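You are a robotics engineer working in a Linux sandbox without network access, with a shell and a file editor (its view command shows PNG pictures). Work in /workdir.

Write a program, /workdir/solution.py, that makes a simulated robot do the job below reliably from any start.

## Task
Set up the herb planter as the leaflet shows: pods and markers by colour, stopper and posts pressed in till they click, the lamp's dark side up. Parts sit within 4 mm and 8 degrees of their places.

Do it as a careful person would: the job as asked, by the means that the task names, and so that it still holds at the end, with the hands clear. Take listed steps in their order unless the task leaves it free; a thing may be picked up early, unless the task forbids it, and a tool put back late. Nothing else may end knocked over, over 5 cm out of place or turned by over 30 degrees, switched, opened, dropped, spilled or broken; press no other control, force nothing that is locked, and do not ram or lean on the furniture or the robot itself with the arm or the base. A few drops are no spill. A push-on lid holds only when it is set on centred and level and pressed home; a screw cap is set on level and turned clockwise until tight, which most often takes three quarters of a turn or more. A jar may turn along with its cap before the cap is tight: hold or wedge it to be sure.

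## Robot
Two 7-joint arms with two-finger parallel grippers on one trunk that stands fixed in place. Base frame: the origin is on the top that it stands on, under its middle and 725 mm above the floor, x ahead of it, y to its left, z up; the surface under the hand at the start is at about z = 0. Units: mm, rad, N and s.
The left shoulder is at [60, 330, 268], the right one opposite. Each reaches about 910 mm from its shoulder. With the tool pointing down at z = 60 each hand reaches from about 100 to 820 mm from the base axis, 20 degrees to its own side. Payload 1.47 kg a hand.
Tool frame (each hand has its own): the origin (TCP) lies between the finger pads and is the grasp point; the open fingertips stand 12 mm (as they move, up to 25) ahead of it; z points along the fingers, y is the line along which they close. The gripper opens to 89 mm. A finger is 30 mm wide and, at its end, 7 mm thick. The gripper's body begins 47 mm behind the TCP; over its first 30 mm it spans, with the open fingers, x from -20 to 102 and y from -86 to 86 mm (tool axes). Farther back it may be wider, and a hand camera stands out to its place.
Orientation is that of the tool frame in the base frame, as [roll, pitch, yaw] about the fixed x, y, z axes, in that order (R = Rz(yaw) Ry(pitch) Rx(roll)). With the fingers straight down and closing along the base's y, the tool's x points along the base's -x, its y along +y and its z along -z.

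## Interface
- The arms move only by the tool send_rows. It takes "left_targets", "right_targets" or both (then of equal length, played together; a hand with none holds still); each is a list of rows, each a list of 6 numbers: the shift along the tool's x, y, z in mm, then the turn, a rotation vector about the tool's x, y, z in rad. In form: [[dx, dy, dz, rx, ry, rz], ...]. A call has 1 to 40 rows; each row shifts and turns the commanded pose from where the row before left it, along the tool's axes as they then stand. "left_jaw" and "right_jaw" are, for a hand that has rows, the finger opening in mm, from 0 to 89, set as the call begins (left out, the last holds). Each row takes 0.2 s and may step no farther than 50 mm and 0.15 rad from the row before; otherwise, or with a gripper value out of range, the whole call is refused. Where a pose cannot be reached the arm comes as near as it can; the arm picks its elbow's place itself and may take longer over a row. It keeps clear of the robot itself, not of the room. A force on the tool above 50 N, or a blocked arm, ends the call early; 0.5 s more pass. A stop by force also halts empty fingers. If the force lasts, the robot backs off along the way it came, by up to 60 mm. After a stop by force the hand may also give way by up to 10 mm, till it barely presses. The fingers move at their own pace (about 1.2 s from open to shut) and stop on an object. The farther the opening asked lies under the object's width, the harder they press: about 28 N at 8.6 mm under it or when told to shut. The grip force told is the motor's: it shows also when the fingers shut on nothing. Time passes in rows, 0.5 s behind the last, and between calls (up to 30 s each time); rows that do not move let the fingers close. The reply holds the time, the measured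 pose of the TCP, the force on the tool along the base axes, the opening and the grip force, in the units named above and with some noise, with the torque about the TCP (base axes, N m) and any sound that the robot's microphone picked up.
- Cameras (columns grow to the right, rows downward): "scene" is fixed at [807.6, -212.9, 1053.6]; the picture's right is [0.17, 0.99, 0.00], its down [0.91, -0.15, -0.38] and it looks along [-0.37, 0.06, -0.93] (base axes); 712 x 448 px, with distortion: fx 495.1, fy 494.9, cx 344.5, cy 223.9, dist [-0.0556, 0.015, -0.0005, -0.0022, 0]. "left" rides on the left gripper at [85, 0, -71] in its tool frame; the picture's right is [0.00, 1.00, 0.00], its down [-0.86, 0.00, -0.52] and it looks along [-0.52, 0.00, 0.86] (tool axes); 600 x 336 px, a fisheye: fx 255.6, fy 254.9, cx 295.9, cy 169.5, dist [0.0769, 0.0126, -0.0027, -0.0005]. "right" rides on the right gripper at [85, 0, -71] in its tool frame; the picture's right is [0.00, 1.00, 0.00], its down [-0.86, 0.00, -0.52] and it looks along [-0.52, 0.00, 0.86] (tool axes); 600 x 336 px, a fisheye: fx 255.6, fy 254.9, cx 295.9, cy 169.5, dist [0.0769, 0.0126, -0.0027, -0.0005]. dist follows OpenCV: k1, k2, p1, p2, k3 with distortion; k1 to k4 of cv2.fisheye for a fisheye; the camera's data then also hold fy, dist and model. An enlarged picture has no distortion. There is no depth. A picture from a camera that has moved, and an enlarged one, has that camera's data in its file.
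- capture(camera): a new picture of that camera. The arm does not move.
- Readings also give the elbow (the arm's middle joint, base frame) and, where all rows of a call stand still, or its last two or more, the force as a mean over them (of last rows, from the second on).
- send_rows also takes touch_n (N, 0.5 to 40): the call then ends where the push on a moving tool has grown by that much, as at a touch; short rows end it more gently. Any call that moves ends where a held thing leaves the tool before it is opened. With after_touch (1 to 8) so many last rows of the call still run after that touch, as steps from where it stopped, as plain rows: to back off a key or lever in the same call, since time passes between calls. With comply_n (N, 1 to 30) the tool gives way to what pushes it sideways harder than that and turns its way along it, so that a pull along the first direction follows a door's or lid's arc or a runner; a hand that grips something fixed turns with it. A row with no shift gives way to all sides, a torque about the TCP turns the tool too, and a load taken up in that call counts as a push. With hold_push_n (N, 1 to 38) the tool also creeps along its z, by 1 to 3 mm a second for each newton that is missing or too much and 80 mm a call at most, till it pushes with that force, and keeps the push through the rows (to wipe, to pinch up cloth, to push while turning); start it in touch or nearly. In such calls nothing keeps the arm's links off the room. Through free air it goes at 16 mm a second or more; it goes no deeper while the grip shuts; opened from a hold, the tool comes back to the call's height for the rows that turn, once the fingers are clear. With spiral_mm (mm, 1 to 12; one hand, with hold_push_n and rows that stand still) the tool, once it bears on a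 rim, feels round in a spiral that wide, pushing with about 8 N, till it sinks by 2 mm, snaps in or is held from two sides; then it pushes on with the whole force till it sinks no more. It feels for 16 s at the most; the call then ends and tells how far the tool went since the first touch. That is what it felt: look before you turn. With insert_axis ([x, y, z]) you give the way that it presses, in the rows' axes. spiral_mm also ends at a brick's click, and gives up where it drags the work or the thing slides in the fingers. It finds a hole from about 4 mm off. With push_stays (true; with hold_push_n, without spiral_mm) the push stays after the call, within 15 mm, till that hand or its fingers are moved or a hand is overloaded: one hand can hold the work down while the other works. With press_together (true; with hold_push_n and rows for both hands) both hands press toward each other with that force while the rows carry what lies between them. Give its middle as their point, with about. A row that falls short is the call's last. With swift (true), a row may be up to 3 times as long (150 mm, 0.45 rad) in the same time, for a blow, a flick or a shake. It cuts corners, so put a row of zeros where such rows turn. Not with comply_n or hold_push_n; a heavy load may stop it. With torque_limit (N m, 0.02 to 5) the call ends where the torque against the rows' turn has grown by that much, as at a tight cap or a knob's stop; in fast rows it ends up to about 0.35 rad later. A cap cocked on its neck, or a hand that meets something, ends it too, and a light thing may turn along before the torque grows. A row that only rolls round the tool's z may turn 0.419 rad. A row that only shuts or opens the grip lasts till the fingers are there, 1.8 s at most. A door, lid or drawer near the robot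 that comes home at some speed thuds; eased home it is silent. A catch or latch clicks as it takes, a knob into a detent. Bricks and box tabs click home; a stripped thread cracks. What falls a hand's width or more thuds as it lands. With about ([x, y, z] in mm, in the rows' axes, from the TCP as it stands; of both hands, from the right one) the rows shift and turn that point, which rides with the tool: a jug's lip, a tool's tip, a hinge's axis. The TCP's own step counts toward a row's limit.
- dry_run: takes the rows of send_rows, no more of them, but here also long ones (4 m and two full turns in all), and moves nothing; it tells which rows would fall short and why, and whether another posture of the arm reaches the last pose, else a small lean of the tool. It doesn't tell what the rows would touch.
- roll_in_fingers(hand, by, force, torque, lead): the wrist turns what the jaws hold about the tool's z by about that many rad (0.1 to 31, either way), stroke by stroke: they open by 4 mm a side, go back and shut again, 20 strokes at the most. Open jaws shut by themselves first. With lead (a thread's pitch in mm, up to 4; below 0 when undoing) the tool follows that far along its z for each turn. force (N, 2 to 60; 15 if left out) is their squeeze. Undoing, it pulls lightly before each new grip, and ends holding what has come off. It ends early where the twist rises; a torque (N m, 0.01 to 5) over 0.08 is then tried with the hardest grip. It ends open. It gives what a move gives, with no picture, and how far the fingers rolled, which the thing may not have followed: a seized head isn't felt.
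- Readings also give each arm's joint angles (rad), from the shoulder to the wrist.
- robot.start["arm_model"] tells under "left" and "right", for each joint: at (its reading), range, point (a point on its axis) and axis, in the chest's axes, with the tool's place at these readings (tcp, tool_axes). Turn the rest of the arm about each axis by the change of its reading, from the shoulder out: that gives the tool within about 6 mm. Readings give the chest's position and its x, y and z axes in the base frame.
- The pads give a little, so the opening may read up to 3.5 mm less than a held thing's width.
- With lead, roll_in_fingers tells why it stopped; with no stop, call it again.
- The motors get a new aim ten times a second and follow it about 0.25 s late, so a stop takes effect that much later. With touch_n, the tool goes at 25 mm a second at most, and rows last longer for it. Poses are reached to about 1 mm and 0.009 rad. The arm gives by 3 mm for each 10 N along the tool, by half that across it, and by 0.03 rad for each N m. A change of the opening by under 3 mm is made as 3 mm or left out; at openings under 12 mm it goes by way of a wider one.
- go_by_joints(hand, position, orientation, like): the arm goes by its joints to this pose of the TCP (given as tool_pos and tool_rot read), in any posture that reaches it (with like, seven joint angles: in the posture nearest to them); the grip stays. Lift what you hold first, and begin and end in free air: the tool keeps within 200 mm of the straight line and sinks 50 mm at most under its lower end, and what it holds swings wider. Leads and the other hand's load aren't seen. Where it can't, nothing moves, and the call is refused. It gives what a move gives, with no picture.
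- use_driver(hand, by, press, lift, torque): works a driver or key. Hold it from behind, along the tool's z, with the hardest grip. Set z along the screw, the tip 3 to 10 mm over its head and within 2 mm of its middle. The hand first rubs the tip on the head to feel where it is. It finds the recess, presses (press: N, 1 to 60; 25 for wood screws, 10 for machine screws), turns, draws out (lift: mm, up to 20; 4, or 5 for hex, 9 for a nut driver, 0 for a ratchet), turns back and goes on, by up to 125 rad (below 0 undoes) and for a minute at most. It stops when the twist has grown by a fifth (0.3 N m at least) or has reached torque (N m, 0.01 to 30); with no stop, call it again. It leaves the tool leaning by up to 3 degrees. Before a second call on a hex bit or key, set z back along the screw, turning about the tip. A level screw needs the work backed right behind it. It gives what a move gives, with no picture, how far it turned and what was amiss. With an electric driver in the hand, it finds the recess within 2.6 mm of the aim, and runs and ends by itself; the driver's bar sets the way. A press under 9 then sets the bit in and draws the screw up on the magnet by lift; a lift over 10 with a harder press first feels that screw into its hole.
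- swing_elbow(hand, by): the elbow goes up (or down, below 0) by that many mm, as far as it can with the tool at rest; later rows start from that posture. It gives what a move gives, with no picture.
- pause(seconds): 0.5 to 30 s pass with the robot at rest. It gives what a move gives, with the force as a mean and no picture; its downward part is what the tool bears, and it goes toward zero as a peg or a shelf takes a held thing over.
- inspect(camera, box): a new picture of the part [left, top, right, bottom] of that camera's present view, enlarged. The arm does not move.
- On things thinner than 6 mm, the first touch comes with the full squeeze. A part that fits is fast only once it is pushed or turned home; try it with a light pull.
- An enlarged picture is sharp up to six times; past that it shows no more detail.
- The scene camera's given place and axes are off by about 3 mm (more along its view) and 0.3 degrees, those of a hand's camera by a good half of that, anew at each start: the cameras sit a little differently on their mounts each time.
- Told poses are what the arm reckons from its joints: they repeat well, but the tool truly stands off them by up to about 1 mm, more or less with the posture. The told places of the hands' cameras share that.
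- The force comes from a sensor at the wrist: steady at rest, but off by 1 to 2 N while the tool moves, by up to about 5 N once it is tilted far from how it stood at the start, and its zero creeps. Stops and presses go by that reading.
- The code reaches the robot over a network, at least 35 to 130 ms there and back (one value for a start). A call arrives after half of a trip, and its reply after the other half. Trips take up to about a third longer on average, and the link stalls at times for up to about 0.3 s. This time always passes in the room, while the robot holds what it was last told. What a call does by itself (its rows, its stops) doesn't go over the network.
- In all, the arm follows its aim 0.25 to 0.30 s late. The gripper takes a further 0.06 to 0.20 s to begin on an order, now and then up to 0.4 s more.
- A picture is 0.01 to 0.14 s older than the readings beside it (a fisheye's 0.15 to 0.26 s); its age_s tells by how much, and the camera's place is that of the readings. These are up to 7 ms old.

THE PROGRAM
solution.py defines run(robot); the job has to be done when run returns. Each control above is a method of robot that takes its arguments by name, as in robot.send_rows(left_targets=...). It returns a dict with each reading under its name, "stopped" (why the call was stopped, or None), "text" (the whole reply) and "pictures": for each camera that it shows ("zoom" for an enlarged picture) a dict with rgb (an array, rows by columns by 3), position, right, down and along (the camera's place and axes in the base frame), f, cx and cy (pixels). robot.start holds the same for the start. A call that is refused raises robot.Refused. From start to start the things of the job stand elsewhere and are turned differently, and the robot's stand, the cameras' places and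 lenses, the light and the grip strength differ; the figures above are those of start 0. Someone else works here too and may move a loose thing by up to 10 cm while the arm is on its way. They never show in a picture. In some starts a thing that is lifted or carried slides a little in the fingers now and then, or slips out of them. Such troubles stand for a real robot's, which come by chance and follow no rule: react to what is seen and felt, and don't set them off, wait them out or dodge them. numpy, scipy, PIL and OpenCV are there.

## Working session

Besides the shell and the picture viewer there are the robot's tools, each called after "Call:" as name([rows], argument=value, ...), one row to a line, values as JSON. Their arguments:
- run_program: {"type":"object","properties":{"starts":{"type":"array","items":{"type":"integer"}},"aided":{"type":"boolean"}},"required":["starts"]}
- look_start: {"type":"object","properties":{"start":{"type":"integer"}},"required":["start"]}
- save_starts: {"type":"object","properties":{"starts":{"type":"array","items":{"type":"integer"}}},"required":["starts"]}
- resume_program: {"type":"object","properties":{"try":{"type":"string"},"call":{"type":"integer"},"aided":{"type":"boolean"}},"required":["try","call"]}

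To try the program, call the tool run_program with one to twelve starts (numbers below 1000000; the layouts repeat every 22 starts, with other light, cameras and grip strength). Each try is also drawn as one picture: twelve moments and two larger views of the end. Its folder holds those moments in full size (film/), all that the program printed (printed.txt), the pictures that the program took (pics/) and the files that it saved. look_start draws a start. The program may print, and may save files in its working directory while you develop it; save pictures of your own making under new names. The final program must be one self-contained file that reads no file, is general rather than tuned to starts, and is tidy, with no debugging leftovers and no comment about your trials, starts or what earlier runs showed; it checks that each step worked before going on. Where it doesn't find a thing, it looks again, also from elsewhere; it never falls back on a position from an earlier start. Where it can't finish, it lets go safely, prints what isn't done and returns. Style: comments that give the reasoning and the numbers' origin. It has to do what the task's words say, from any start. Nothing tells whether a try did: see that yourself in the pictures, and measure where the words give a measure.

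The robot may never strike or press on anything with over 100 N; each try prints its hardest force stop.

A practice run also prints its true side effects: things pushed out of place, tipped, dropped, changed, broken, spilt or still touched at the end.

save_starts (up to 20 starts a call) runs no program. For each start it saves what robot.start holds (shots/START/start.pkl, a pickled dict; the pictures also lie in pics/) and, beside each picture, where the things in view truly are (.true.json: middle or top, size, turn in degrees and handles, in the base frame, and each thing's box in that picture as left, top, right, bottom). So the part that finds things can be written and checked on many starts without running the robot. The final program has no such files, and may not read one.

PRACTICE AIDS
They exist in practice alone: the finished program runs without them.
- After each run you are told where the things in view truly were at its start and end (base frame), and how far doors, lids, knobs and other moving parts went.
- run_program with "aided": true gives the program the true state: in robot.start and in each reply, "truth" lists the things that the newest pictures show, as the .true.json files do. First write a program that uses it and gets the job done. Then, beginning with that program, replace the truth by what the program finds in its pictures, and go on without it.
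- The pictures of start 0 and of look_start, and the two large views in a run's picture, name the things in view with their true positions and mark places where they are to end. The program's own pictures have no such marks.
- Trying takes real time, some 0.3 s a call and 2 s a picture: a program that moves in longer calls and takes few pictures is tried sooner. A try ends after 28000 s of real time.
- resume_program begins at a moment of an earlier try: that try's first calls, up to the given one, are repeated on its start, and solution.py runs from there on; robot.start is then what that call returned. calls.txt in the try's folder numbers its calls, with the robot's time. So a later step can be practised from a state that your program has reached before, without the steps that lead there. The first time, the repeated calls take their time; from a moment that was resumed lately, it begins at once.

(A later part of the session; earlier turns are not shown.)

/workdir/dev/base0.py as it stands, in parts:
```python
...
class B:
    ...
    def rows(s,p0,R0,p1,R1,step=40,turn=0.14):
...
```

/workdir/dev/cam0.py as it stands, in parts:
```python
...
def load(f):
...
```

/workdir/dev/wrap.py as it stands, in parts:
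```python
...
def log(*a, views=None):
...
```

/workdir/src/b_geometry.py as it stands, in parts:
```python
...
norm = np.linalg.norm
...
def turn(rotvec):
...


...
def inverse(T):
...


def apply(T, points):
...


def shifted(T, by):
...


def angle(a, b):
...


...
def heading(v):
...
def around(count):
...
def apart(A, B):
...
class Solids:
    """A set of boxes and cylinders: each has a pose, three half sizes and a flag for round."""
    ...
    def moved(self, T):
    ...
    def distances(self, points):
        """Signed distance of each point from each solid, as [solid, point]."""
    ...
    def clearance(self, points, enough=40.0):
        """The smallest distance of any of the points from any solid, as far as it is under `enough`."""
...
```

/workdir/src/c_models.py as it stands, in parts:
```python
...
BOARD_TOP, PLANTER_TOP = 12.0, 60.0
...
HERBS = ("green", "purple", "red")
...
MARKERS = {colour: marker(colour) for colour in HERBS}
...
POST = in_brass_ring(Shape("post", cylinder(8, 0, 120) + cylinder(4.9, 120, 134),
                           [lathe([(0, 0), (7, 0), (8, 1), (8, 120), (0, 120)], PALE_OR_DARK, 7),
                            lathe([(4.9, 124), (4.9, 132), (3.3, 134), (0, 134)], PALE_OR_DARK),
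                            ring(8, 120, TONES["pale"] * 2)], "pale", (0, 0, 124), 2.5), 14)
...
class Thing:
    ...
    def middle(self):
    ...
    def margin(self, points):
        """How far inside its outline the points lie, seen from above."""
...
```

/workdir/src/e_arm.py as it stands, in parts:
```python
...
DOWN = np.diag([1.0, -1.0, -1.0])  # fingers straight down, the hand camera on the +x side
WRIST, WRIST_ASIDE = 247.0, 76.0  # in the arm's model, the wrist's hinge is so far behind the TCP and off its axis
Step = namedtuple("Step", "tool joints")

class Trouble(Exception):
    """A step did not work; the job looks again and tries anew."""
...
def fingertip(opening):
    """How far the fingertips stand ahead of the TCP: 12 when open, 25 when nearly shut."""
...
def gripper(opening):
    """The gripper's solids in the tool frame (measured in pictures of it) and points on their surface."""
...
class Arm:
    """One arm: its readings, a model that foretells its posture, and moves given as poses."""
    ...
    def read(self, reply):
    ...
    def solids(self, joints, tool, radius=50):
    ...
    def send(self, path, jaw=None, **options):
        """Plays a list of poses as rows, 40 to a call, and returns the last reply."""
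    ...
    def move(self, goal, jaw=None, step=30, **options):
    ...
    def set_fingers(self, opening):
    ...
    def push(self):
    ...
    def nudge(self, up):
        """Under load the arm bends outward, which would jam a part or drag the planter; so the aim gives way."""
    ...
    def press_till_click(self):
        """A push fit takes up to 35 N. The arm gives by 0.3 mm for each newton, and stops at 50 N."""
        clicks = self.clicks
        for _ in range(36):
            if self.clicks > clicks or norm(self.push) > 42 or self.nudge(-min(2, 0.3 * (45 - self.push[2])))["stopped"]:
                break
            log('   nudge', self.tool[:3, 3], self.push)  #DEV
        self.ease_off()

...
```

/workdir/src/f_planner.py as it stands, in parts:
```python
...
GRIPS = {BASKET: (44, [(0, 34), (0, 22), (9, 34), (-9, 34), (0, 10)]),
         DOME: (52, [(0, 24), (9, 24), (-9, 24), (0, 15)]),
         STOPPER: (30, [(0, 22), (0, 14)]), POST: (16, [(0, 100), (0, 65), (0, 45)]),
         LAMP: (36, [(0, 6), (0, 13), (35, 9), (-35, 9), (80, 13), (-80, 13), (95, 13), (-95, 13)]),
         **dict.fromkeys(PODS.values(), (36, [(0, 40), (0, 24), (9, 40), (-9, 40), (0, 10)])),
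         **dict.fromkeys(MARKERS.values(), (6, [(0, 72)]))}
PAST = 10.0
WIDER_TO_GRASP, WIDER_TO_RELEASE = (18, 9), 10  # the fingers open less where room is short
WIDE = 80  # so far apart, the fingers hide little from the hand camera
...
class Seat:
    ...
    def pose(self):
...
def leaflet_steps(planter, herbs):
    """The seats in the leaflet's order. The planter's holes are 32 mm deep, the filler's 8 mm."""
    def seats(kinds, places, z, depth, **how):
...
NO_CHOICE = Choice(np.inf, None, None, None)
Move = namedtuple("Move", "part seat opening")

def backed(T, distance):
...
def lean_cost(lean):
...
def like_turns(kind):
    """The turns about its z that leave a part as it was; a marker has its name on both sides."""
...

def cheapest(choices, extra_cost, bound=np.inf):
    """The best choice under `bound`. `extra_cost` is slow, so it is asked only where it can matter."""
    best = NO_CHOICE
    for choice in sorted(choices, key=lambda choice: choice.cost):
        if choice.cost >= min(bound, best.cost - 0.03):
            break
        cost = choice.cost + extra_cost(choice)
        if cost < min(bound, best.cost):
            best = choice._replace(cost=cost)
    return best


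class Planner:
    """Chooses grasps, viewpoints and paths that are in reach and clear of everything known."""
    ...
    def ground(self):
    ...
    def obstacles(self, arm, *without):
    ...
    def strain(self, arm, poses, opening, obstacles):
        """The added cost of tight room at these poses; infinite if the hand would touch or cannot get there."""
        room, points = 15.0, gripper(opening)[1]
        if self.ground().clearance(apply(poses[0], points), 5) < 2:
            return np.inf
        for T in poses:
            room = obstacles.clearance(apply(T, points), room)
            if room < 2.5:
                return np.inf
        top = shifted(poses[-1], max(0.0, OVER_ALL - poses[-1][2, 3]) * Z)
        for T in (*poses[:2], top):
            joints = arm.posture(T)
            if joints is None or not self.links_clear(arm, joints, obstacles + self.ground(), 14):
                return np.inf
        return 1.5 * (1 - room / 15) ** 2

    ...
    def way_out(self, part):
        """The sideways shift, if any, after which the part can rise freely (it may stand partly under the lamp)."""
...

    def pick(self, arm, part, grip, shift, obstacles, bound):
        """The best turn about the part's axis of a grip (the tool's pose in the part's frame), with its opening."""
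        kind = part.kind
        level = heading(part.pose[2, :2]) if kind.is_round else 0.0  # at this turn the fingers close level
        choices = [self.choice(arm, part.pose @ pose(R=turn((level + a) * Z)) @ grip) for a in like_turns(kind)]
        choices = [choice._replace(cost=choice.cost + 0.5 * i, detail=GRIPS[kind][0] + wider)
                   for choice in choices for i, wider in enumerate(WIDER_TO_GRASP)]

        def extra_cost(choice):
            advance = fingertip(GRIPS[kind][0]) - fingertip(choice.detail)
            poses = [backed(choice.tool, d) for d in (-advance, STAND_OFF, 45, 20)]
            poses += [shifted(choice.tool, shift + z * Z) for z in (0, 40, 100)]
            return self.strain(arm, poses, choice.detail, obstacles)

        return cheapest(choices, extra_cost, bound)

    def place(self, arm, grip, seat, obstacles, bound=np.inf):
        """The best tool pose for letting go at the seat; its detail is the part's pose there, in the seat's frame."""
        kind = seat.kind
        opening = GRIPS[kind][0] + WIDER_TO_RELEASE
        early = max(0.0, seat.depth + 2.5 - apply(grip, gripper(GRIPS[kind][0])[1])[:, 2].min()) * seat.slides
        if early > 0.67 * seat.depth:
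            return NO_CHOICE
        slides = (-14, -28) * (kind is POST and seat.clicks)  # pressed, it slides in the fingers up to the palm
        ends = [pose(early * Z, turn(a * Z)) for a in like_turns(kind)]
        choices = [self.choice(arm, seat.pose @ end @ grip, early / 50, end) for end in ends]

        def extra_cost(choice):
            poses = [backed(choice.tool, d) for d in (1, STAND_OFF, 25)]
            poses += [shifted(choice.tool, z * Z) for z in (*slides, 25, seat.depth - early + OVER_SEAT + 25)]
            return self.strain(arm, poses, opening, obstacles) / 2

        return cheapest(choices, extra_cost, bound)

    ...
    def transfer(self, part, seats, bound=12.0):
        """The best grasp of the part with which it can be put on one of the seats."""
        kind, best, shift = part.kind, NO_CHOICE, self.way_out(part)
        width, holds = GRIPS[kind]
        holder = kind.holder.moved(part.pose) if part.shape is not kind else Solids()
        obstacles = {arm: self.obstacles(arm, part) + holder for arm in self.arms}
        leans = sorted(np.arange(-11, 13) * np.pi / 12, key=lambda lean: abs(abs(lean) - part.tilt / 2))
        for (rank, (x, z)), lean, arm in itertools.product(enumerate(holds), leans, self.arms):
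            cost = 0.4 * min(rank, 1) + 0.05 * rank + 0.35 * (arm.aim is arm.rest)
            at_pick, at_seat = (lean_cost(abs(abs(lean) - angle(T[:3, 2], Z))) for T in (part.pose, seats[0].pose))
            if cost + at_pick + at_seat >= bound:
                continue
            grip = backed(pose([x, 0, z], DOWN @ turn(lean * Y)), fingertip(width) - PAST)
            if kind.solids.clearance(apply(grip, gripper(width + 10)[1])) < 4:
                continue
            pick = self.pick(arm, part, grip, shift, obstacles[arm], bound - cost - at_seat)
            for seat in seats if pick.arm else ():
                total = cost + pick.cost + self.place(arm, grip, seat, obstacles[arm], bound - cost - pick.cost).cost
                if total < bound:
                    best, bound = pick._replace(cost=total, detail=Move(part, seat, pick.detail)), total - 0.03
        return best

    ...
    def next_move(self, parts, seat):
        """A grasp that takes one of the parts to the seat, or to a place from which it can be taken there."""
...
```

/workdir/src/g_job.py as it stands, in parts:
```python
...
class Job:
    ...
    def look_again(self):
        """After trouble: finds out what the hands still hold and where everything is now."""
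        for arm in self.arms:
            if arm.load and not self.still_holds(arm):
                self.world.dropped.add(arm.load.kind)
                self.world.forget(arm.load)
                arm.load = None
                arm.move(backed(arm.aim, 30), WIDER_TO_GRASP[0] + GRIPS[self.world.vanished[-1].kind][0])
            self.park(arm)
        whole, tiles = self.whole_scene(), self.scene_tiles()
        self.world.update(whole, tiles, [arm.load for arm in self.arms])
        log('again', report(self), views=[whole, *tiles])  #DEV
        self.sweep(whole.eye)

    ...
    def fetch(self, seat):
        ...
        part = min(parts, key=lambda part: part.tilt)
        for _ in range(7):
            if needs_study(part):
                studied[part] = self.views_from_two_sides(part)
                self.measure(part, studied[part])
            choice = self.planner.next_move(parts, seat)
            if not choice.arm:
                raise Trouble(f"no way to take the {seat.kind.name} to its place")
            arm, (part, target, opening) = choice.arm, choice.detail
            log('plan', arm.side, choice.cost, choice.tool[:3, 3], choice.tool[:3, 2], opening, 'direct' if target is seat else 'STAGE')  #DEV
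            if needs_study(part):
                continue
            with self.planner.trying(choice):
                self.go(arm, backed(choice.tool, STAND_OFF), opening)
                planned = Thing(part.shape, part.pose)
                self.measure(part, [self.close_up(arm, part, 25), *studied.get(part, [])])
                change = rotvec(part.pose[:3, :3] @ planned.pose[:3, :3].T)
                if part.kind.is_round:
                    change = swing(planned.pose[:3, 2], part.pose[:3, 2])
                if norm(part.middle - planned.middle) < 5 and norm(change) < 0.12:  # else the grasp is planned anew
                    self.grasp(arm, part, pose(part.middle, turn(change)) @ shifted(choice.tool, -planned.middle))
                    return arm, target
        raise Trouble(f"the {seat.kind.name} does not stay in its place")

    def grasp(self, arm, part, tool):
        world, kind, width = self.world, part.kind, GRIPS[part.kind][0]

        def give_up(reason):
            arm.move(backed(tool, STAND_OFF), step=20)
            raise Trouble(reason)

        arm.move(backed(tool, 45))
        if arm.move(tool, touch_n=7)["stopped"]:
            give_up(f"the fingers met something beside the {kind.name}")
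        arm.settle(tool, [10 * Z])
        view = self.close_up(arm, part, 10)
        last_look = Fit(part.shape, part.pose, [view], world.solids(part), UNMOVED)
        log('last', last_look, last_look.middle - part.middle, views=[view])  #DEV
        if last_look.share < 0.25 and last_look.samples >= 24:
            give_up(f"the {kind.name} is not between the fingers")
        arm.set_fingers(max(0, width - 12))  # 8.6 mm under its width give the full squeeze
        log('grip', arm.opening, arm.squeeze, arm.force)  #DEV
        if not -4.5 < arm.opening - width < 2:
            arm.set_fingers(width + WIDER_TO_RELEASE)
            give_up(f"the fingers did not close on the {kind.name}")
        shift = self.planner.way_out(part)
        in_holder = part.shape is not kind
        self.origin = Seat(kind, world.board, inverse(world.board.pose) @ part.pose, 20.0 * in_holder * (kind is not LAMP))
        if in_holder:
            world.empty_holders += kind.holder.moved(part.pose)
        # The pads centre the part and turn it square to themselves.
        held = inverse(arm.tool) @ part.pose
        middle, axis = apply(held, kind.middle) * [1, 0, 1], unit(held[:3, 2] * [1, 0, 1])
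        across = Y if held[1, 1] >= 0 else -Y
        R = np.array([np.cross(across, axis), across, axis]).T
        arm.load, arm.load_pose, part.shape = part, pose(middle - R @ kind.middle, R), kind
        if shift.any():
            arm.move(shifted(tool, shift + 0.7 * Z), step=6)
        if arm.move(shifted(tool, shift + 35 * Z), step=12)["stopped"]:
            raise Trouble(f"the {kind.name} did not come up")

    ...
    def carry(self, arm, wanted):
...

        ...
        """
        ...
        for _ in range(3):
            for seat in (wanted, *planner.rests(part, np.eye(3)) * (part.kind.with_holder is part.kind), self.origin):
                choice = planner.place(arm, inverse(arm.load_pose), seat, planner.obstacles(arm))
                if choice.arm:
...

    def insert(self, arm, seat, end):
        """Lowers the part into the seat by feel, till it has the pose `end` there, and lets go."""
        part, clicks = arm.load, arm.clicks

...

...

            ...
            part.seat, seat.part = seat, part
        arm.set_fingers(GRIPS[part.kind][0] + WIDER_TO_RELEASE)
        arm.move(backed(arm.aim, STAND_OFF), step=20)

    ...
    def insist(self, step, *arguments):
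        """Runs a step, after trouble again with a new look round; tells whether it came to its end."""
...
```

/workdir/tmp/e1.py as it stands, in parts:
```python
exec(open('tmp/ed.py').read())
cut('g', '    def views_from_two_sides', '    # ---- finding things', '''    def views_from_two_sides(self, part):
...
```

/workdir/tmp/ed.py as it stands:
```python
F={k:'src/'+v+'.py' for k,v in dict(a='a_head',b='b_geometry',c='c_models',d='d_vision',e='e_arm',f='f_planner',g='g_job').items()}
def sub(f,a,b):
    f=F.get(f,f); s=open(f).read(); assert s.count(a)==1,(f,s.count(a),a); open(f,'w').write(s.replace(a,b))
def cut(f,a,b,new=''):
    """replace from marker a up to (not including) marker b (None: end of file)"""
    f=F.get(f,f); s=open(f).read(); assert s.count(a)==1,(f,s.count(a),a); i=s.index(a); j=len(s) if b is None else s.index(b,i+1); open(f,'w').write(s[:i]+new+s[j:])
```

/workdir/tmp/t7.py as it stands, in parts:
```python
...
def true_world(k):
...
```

```bash
cd /workdir && cat > tmp/e2.py <<'EOF'
exec(open('tmp/ed.py').read())
sub('f', '''PAST = 10.0
''', '''BY_THE_EDGES = (32, [(0, 66)])  # of its plate: the only hold on a marker that lies flat
PAST = 10.0
''')
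sub('f', 'Move = namedtuple("Move", "part seat opening")', 'Grip = namedtuple("Grip", "tool width")  # the tool\'s pose in the part\'s frame, and the width between the pads\nMove = namedtuple("Move", "part seat width opening")')
sub('f', '''def cheapest(''', '''def grips(part):
    """Yields the ways to hold a part, each with its cost and the angle between the hand's axis and the part's."""
    kind, lying = part.kind, abs(part.pose[2, 2]) < 0.5
    by_edges = lying and kind in MARKERS.values()
    width, holds = BY_THE_EDGES if by_edges else GRIPS[kind]
    leans = sorted(np.arange(-11, 13) * np.pi / 12, key=lambda lean: abs(abs(lean) - part.tilt / 2))
    for (rank, (x, z)), lean in itertools.product(enumerate(holds), leans):
        if lying and x == 0:  # the fingers' lower corners have to stay above what it lies on
            room = z * part.pose[2, 2] - (kind.points @ part.pose[2, :3]).min() - 1.5
            x = -np.sign(lean) * max(0.0, PAST * abs(np.sin(lean)) + 16 * abs(np.cos(lean)) - room)
        tool = backed(pose([x, 0, z], DOWN @ turn(lean * Y)), fingertip(width) - PAST)
        yield Grip(pose(R=turn(by_edges * np.pi / 2 * Z)) @ tool, width), 0.4 * min(rank, 1) + 0.05 * rank, abs(lean)


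def cheapest(''')
sub('f', 'apply(poses[0], points), 5) < 2:', 'apply(poses[0], points), 5) < 0.5:')
cut('f', '    def pick(', '            poses = [backed(choice.tool, d) for d in (-advance', '''    def pick(self, arm, part, grip, shift, obstacles, bound):
        """The best turn of a grip about the part's axis; its detail is how far to open the fingers."""
        level = heading(part.pose[2, :2]) if part.kind.is_round else 0.0  # at this turn the fingers close level
        choices = [self.choice(arm, part.pose @ pose(R=turn((level + a) * Z)) @ grip.tool) for a in like_turns(part.kind)]
        choices = [choice._replace(cost=choice.cost + 0.5 * i, detail=grip.width + wider)
                   for choice in choices for i, wider in enumerate(WIDER_TO_GRASP)]

        def extra_cost(choice):
            advance = fingertip(grip.width) - fingertip(choice.detail)
''')
sub('f', '''        opening = GRIPS[kind][0] + WIDER_TO_RELEASE
        early = max(0.0, seat.depth + 2.5 - apply(grip, gripper(GRIPS[kind][0])[1])''', '''        opening = grip.width + WIDER_TO_RELEASE
        early = max(0.0, seat.depth + 2.5 - apply(grip.tool, gripper(grip.width)[1])''')
sub('f', 'seat.pose @ end @ grip, early', 'seat.pose @ end @ grip.tool, early')
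sub('f', '''        width, holds = GRIPS[kind]
        holder =''', '''        holder =''')
cut('f', '        leans = sorted(np.arange(-11, 13) * np.pi / 12, key=lambda lean: abs(abs(lean) - part.tilt / 2))\n        for (rank, (x, z)), lean, arm', '            pick = self.pick(', '''        for (grip, cost, lean), arm in itertools.product(grips(part), self.arms):
            cost += 0.35 * (arm.aim is arm.rest)
            at_pick, at_seat = (lean_cost(abs(lean - angle(T[:3, 2], Z))) for T in (part.pose, seats[0].pose))
            if (cost + at_pick + at_seat >= bound
                    or kind.solids.clearance(apply(grip.tool, gripper(grip.width + 10)[1])) < 4):
                continue
''')
sub('f', 'Move(part, seat, pick.detail)', 'Move(part, seat, grip.width, pick.detail)')
sub('g', '''                arm.move(backed(arm.aim, 30), WIDER_TO_GRASP[0] + GRIPS[self.world.vanished[-1].kind][0])
''', '''                arm.move(backed(arm.aim, 30), WIDER_TO_GRASP[0] + GRIPS[self.world.vanished[-1].kind][0])
''')
sub('g', '(part, target, opening) =', '(part, target, width, opening) =')
sub('g', 'self.grasp(arm, part, pose(', 'self.grasp(arm, part, width, pose(')
sub('g', '''    def grasp(self, arm, part, tool):
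        world, kind, width = self.world, part.kind, GRIPS[part.kind][0]
''', '''    def grasp(self, arm, part, width, tool):
        world, kind = self.world, part.kind
''')
sub('g', '''        across = Y if held[1, 1] >= 0 else -Y
        R = np.array([np.cross(across, axis), across, axis]).T
''', '''        square = np.array([np.cross(Y, axis), Y, axis]).T
        R = max((square @ turn(a * Z) for a in around(4)), key=lambda R: R[:, 0] @ held[:3, 0])
''')
sub('g', 'planner.place(arm, inverse(arm.load_pose), seat,', 'planner.place(arm, Grip(inverse(arm.load_pose), round(arm.opening)), seat,')
sub('g', 'arm.set_fingers(GRIPS[part.kind][0] + WIDER_TO_RELEASE)', 'arm.set_fingers(width + WIDER_TO_RELEASE)')
sub('g', 'part, clicks = arm.load, arm.clicks', 'part, clicks, width = arm.load, arm.clicks, round(arm.opening)')
EOF
python tmp/e2.py && cat build.sh && cat tmp/t7.py && cat tmp/resume.py
```

```text
#!/bin/bash
cd /workdir
if [ "$1" = final ]; then cat src/[a-z]_*.py | grep -v '#DEV' > solution.py; else cat src/[a-z]_*.py dev/wrap.py $1 > solution.py; fi
python3 -c "import solution" && wc -l solution.py
from lib import *
from tab import things
class R_: pass
def true_world(k):
    truth=things(k); d=pickle.load(open(f'shots/{k}/start.pkl','rb')); r=R_(); r.start=d
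    arms=[Arm(r,s) for s in('left','right')]
    Lt=true_pose([t for t in truth if t['name']=='grow lamp'][0]); Pt=true_pose([t for t in truth if t['name']=='herb planter'][0])
    B=Thing(BOARD,Lt@pose([0,-85,-52]))
    try: F=pickle.load(open(f'tmp/fix{k}.pkl','rb'))
    except FileNotFoundError:
        ov=View(undist(d['pictures']['scene']),np.eye(4),sum((a.solids(a.joints,a.tool) for a in arms),Solids()))
        L=find_around(LEAFLET,apply(B.pose,[0,220,0]),250,[B.pose[:3,:3]@turn(a*Z)@turn(LEAFLET_SLOPE*X) for a in np.arange(-.6,.61,.05)],ov,Solids())
        F=dict(leaflet=L.pose,table=apply(B.pose,[[-600,-180,0],[420,-180,0],[420,500,0],[-600,500,0]])); pickle.dump(F,open(f'tmp/fix{k}.pkl','wb'))
    W=World(Thing(PLANTER,Pt),B,Thing(LEAFLET,F['leaflet']),F['table'])
    for t in truth:
        if t['name']=='herb planter' or 'post' in t['name']: continue
        sh=shape_of(t['name']).with_holder; T=true_pose(t); c=np.array(t['centre'])
        if t['tilt']>0:
            u=apply(inverse(B.pose),c); o=np.abs(u[:2])-[340,150]; i=o.argmax(); out=B.pose[:3,i]*np.sign(u[i])
            R=turn(np.radians(t['tilt'])*np.cross(Z,out)); T=pose(c-R@sh.middle,R)
        W.parts.append(Thing(sh,T))
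    W.parts+=[Thing(POST.with_holder,Lt@pose([u,30,-40])) for u in(-180,200)]
    for a in arms: a.aim=a.tool=a.rest; a.joints=a.posture(a.rest)
    return W,arms
if __name__=='__main__':
  for k in (map(int,sys.argv[1:]) if sys.argv[1:] else range(22)):
    W,arms=true_world(k); P=Planner(W,arms); P.unseen=Solids(); t0=time.time(); out=[]
    def go(a,T,op):
        for o in arms:
            if o is not a and o.aim is not o.rest and T is not a.rest: go(o,o.rest,60)
        p=P.route(a,T,op)
        if p is None: out.append('NOROUTE'+('rest' if T is a.rest else 'load' if a.load else '')); print('   ',a.side,a.aim[:3,3],T[:3,3]); why(P,a,T,op)
        elif a.load and not a.keeps_posture(p[0][-1].joints,p[1]+p[2]): out.append('j')
        a.aim=a.tool=T; j=a.posture(T); a.joints=a.joints if j is None else j; a.opening=op
    for seat in leaflet_steps(W.planter,HERBS):
        c=[p for p in W.parts if p.kind is seat.kind and not p.seat]
        if not c: out.append('-'); continue
        p=min(c,key=lambda p:p.tilt+norm(p.middle-seat.pose[:3,3])/1000)
        for it in range(3):
            m=P.next_move(c,seat)
            if not m.arm: out.append(f'FAIL {p.kind.name} {apply(inverse(W.board.pose),p.middle).round()} t{p.tilt:.1f}'); break
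            p,st,op=m.detail; a=m.arm; w=GRIPS[p.kind][0]; sh=P.way_out(p); go(a,backed(m.tool,STAND_OFF),op)
            g=inverse(p.pose)@m.tool
            if p.shape is not p.kind: W.empty_holders+=p.kind.holder.moved(p.pose)
            p.shape=p.kind; a.load=p; a.load_pose=inverse(g); a.aim=shifted(m.tool,sh+35*Z); a.opening=w; a.joints=a.follow(a.joints,a.aim)
            pl=P.place(a,g,st,P.obstacles(a))
            go(a,shifted(pl.tool,(st.depth-pl.detail[2,3]+OVER_SEAT)*Z),w); a.load=None; a.aim=backed(pl.tool,STAND_OFF); a.joints=a.follow(a.joints,a.aim); p.pose=st.pose
            l=[int(round(np.degrees(angle(T[:3,2],-Z)))) for T in(m.tool,pl.tool)]
            out.append(a.side[0].upper()+(f'[{p.kind.name[-6:]} {m.cost:.1f} {l[0]}/{l[1]}'+(' stage' if st is not seat else '')+(' shift' if sh.any() else '')+']' if m.cost>2.2 or max(l)>30 or sh.any() else ''))
            if st is seat: break
        p.pose=seat.pose; p.seat=seat; p.shape=p.kind
    print(k,' '.join(out),round(time.time()-t0,1),flush=True)
# usage: resume.py 016_119 CALL body.py  -> builds solution.py with the world of the last look before CALL
from lib import *
import base64,os
d='runs/'+sys.argv[1].replace('_','_start'); n=int(sys.argv[2]); L=[l for l in looks(d) if l.n<=n]; l=L[-1].L
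mount={}
for x in L[::-1]:
    v=x.views()[-1]; k='scene' if v.eye[2]>800 else min(x.L['arms'],key=lambda a:norm(a[1][:3,3]-v.eye))[0]
    mount.setdefault(k,(inverse(v.told)@v.camera).tolist())
    if len(mount)==3: break
S=dict(things=[(a,b,c.tolist()) for a,b,c in l['things']],table=l['table'].tolist(),holders={k:v.tolist() for k,v in l['holders'].items()},mount=mount,loads=[None if a[2] is None else a[2].tolist() for a in l['arms']])
lens={k:{a:(b if a!='rgb' else np.shape(b)) for a,b in p.items()} for k,p in pickle.load(open('shots/0/start.pkl','rb'))['pictures'].items()}
for k in lens:
    f=glob.glob(f'{d}/pics/000_{k}.json')
    if f: lens[k].update({a:b for a,b in loadpic(f[0][:-4]+'png').items() if a!='rgb'})
lens={k:{a:(b.tolist() if hasattr(b,'tolist') else b) for a,b in p.items()} for k,p in lens.items()}
open('dev/x.py','w').write(f'S={S!r}\nLENS={lens!r}\n'+'''
def resumed(robot):
    pics = {k: dict(p, rgb=np.zeros(p['rgb'], np.uint8)) for k, p in LENS.items()}
    robot.start = dict(robot.start, pictures=pics)
    job = Job(robot); SH = {s.name: s for s in [PLANTER, BOARD, LEAFLET, *KIT]}
    t = [Thing(SH[a].with_holder if b else SH[a], np.array(c)) for a, b, c in S['things']]
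    W = job.world = World(*t[:3], np.array(S['table'])); W.parts = t[3:]; W.empty_holders = Solids(**S['holders'])
    job.planner = Planner(W, job.arms); job.planner.unseen = Solids(); job.steps = leaflet_steps(W.planter, HERBS)
    job.scene_error = np.array(S['mount']['scene'])
    for a, lp in zip(job.arms, S['loads']):
        a.camera = pose([85, 0, -71], np.array([[0, 1, 0], [-.857, 0, -.515], [-.515, 0, .857]]).T); a.mount_error = np.array(S['mount'].get(a.side, np.eye(4)))
        if apart(a.tool, a.rest) < 3: a.aim = a.rest
        if lp and a.squeeze > 8:
            a.load_pose = np.array(lp); a.load = min(W.parts, key=lambda p: apart(p.pose, a.tool @ a.load_pose))
    for s in job.steps:
        for p in W.parts:
            if p.kind is s.kind and apart(p.pose, s.pose) < 3 and p not in [a.load for a in job.arms]: p.seat, s.part, s.awaits_click = s, p, False
    return job
'''+open(sys.argv[3]).read())
os.system('./build.sh dev/x.py')
```

```bash
cd /workdir && cat > tmp/e3.py <<'EOF'
exec(open('tmp/ed.py').read())
sub('f', '''        if self.ground().clearance(apply(poses[0], points), 5) < 0.5:
''', '''        at_tips = points[:, 2] > 0  # only these may come close to the board or the table
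        if (self.ground().distances(apply(poses[0], points)) < np.where(at_tips, 0.5, 2)).any():
''')
s=open('tmp/t7.py').read()
s=s.replace("p,st,op=m.detail; a=m.arm; w=GRIPS[p.kind][0];","p,st,w,op=m.detail; a=m.arm;").replace("P.place(a,g,st","P.place(a,Grip(g,w),st")
open('tmp/t7.py','w').write(s)
EOF
python tmp/e3.py && ./build.sh && cat > tmp/t8.py <<'EOF'
# dropped parts in the planner: t8.py kindword tilt n
from t7 import *
word,tilt,n=sys.argv[1],float(sys.argv[2]),int(sys.argv[3])
rng=np.random.default_rng(1); res=[]
for it in range(n):
    k=int(rng.integers(22)); W,arms=true_world(k); P=Planner(W,arms); P.unseen=Solids(); t0=time.time()
    steps=leaflet_steps(W.planter,HERBS); cand=[i for i,s in enumerate(steps) if word in s.kind.name]; i=rng.choice(cand)
    for s in steps[:i+1]:
        c=[p for p in W.parts if p.kind is s.kind and not p.seat]
        if not c: p=None; continue
        p=c[0]
        if p.shape is not p.kind: W.empty_holders+=p.kind.holder.moved(p.pose)
        p.shape=p.kind
        if s is not steps[i]: p.pose=s.pose; p.seat=s
    seat=steps[i]
    if p is None: continue
    o=p.middle
    while 1:
        R=turn(rng.uniform(0,6.3)*Z)@turn(np.radians(tilt)*X); u=rng.uniform(0,.7); c=o*(1-u)+u*seat.pose[:3,3]+rng.normal(0,50,3)
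        c[2]=0; T=pose(c-R@p.kind.middle*[1,1,0],R); m=W.board.margin(apply(T,p.kind.points))
        if m.min()*m.max()<0: continue
        p.pose=shifted(T,(BOARD_TOP*(m.min()>0)-(p.kind.points@R[2]).min())*Z)
        if W.solids(p).clearance(apply(p.pose,p.kind.points))>1: break
    out=[]
    for j in range(4):
        m=P.next_move([p],seat)
        if not m.arm: out.append(f'FAIL(L{k} room {W.solids(p).clearance(apply(p.pose,p.kind.points),60):.0f})'); break
        st=m.detail.seat; pl=P.place(m.arm,Grip(inverse(p.pose)@m.tool,m.detail.width),st,P.obstacles(m.arm,p))
        out.append(f'{m.cost:.1f}:'+'/'.join(str(int(round(np.degrees(angle(T[:3,2],-Z))))) for T in(m.tool,pl.tool)))
        if st is seat: break
        p.pose=st.pose
    res.append('>'.join(out)+f' {time.time()-t0:.0f}s')
print(word,tilt,' | '.join(res))
EOF
(python tmp/t8.py marker 90 20 & python tmp/t8.py post 90 20; wait)
```

```text
1944 solution.py
marker 90.0 2.1:30/30>2.3:45/45 1s | 2.8:45/45 0s | 1.0:15/15>2.3:45/45 1s | FAIL(L10 room 7) 0s | 2.3:0/0>2.3:45/45 1s | FAIL(L1 room 6) 0s | FAIL(L20 room 23) 2s | 0.4:0/0>2.5:45/45 1s | FAIL(L19 room 18) 0s | FAIL(L1 room 40) 0s | 0.8:0/0>2.7:45/45 1s | FAIL(L20 room 32) 2s | FAIL(L8 room 13) 0s | FAIL(L4 room 2) 0s | 1.3:0/0>2.7:45/45 1s | FAIL(L9 room 51) 0s | FAIL(L20 room 8) 0s | FAIL(L11 room 1) 0s | FAIL(L19 room 14) 0s | 1.5:15/15>2.3:45/45 2s
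post 90.0 1.2:0/0>3.1:45/45 4s | FAIL(L18 room 12) 2s | 2.6:30/60 0s | 1.2:0/0>2.8:45/45 3s | 3.4:30/60 0s | 1.0:0/0>2.6:45/45 2s | 2.7:30/60 0s | FAIL(L17 room 1) 2s | 2.6:45/45 0s | 2.3:45/45 0s | 0.9:0/0>2.7:30/60 1s | FAIL(L5 room 3) 1s | 3.5:15/75 0s | 2.2:0/0>2.6:30/60 1s | FAIL(L12 room 4) 1s | 2.3:45/45 0s | 1.0:0/0>2.4:45/45 1s | 1.8:15/15>3.0:30/60 1s | 2.7:30/60 0s | 2.5:30/60 0s
```

```bash
cd /workdir && python - <<'EOF'
s=open('tmp/t8.py').read()
s=s.replace("        if not m.arm: out.append(","""        if not m.arm and len(sys.argv)>4:
            sh=P.way_out(p)
            print(k,i,p.middle.round(),sh,'pick',[(a.side[0],round(np.degrees(l))) for g,c,l in grips(p) for a in arms if P.pick(a,p,g,sh,P.obstacles(a,p),9).arm],'place',[(a.side[0],round(np.degrees(l)),round(P.place(a,g,seat,P.obstacles(a,p)).cost,1)) for g,c,l in grips(p) for a in arms if P.place(a,g,seat,P.obstacles(a,p)).arm])
        if not m.arm: out.append(""")
open('tmp/t8.py','w').write(s)
EOF
python tmp/t8.py marker 90 20 v | sed "s/np.float64//g; s/'//g; s/, /,/g" | cut -c1-330 | head -12
```

```text
10 11 [426. 192.  15.] [20.  0.  0.] pick [] place [(l,45,(1.3)),(r,45,(1.2)),(l,45,(1.0)),(r,45,(1.0)),(l,30,(0.9)),(r,30,(0.7)),(l,30,(0.5)),(r,30,(0.5)),(l,15,(0.6)),(r,15,(0.4)),(l,15,(0.2)),(r,15,(0.2))]
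1 11 [387. -98.  15.] [-20.    34.64   0.  ] pick [] place [(l,45,(1.1)),(l,45,(1.2)),(l,30,(0.6)),(r,30,(1.2)),(l,30,(0.6)),(r,30,(0.5)),(l,15,(0.2)),(l,15,(0.3)),(r,15,(0.2))]
20 9 [490. 190.  15.] [0. 0. 0.] pick [(l,90),(r,90),(l,90),(l,105)] place [(l,15,(0.5)),(r,15,(0.5)),(l,15,(0.9)),(r,15,(1.0))]
19 9 [467.  42.  15.] [8.66 5.   0.  ] pick [] place [(l,45,(1.2)),(l,45,(1.0)),(l,30,(0.8)),(r,30,(1.0)),(l,30,(0.5)),(r,30,(0.5)),(l,15,(0.6)),(r,15,(0.7)),(l,15,(0.3)),(r,15,(0.2))]
1 9 [ 347. -234.    3.] [0. 0. 0.] pick [] place [(r,45,(1.3)),(r,45,(1.0)),(r,30,(0.9)),(r,30,(0.5)),(r,15,(0.6)),(r,15,(0.2))]
20 10 [580. 144.  15.] [0. 0. 0.] pick [(l,75),(l,75),(l,90),(l,90),(l,105),(r,105),(l,105),(r,105),(l,120),(r,120)] place [(r,15,(0.4)),(r,15,(1.0))]
8 9 [450.  80.  15.] [0. 0. 0.] pick [] place [(l,45,(1.2)),(l,45,(1.0)),(l,30,(0.7)),(r,30,(0.9)),(l,30,(0.5)),(r,30,(0.5)),(l,15,(0.4)),(r,15,(0.6)),(l,15,(0.2)),(r,15,(0.2))]
4 11 [469. 209.  15.] [0. 0. 0.] pick [] place [(r,45,(1.2)),(r,45,(1.0)),(l,30,(0.8)),(r,30,(0.7)),(l,30,(0.5)),(r,30,(0.5)),(l,15,(0.6)),(r,15,(0.4)),(l,15,(0.2)),(r,15,(0.2))]
9 9 [179.  -2.   3.] [0. 0. 0.] pick [] place [(r,45,(1.3)),(r,45,(1.0)),(r,30,(0.8)),(r,30,(0.5)),(r,15,(0.6)),(r,15,(0.2))]
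20 10 [548. 113.  15.] [0. 0. 0.] pick [] place [(r,15,(0.4)),(r,15,(1.0))]
11 10 [566. 247.  15.] [0. 0. 0.] pick [] place [(l,45,(1.3)),(r,45,(1.1)),(l,45,(1.0)),(r,45,(1.0)),(l,30,(0.9)),(r,30,(0.7)),(l,30,(0.5)),(r,30,(0.5)),(l,15,(0.6)),(r,15,(0.4)),(l,15,(0.2)),(r,15,(0.2))]
19 11 [534. 123.  15.] [0. 0. 0.] pick [] place [(l,45,(1.2)),(r,45,(1.2)),(l,45,(1.0)),(r,45,(1.0)),(l,30,(0.8)),(r,30,(0.8)),(l,30,(0.5)),(r,30,(0.5)),(l,15,(0.5)),(r,15,(0.5)),(l,15,(0.2)),(r,15,(0.2))]
```

```bash
cd /workdir && cat > tmp/e4.py <<'EOF'
exec(open('tmp/ed.py').read())
cut('e', '        clicks = self.clicks\n        for _ in range(36)', "            log('   nudge'", '''        clicks, start = self.clicks, self.tool
        for _ in range(36):
            if self.clicks > clicks or norm(self.push) > 42 or apart(self.tool, start) > POST_SLIDES + 3:
                break
            if self.nudge(-min(2, 0.3 * (45 - self.push[2])))["stopped"]:
                break
''')
sub('e', 'Step = namedtuple', 'POST_SLIDES = 28.0  # from about 25 N on, a pressed post slides so far through the fingers, up to the palm\nStep = namedtuple')
sub('f', "slides = (-14, -28) * (kind is POST and seat.clicks)  # pressed, it slides in the fingers up to the palm", "slides = (-POST_SLIDES / 2, -POST_SLIDES) * (kind is POST and seat.clicks)")
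EOF
python tmp/e4.py; cat > dev/drop.py <<'EOF'
# practice only: lets go of some parts on the way, to try the recovery
DROP = dict(WORDS)
_travel = Arm.travel; RNG = [None]; DONE = set()
def _t(self, rise, across, descent, jaw=None):
    if RNG[0] is None: RNG[0] = np.random.default_rng(int(np.sum(self.robot.start['pictures']['scene']['rgb'], dtype=np.int64)))
    rng = RNG[0]
    if self.load:
        w = self.load.kind.name.split()[-1]
        if w not in DONE and rng.random() < DROP.get(w, 0):
            DONE.add(w); rows = [s.tool for s in rise + across]
            n = int(rng.integers(1, min(len(rows), 10) + 1))
            self.send(rows[:n]); log('DROP', w, self.load.middle)
            o = self.opening
            self.set_fingers(min(89, o + 8)); self.set_fingers(0)
            raise Trouble('test drop')
    return _travel(self, rise, across, descent, jaw)
Arm.travel = _t
def _run(robot):
    job = Job(robot); job.insist(job.survey)
    for s in job.steps:
        if not job.insist(job.fill, s): log('GAVE UP', s.kind.name); print('GAVE UP', s.kind.name); break
    job.insist(job.withdraw)
EOF
(echo "WORDS=dict(marker=.5,post=.7,stopper=.6,dome=.15,pod=.15,basket=.1)"; cat dev/drop.py) > dev/x.py; ./build.sh dev/x.py
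```

```text
1970 solution.py
```

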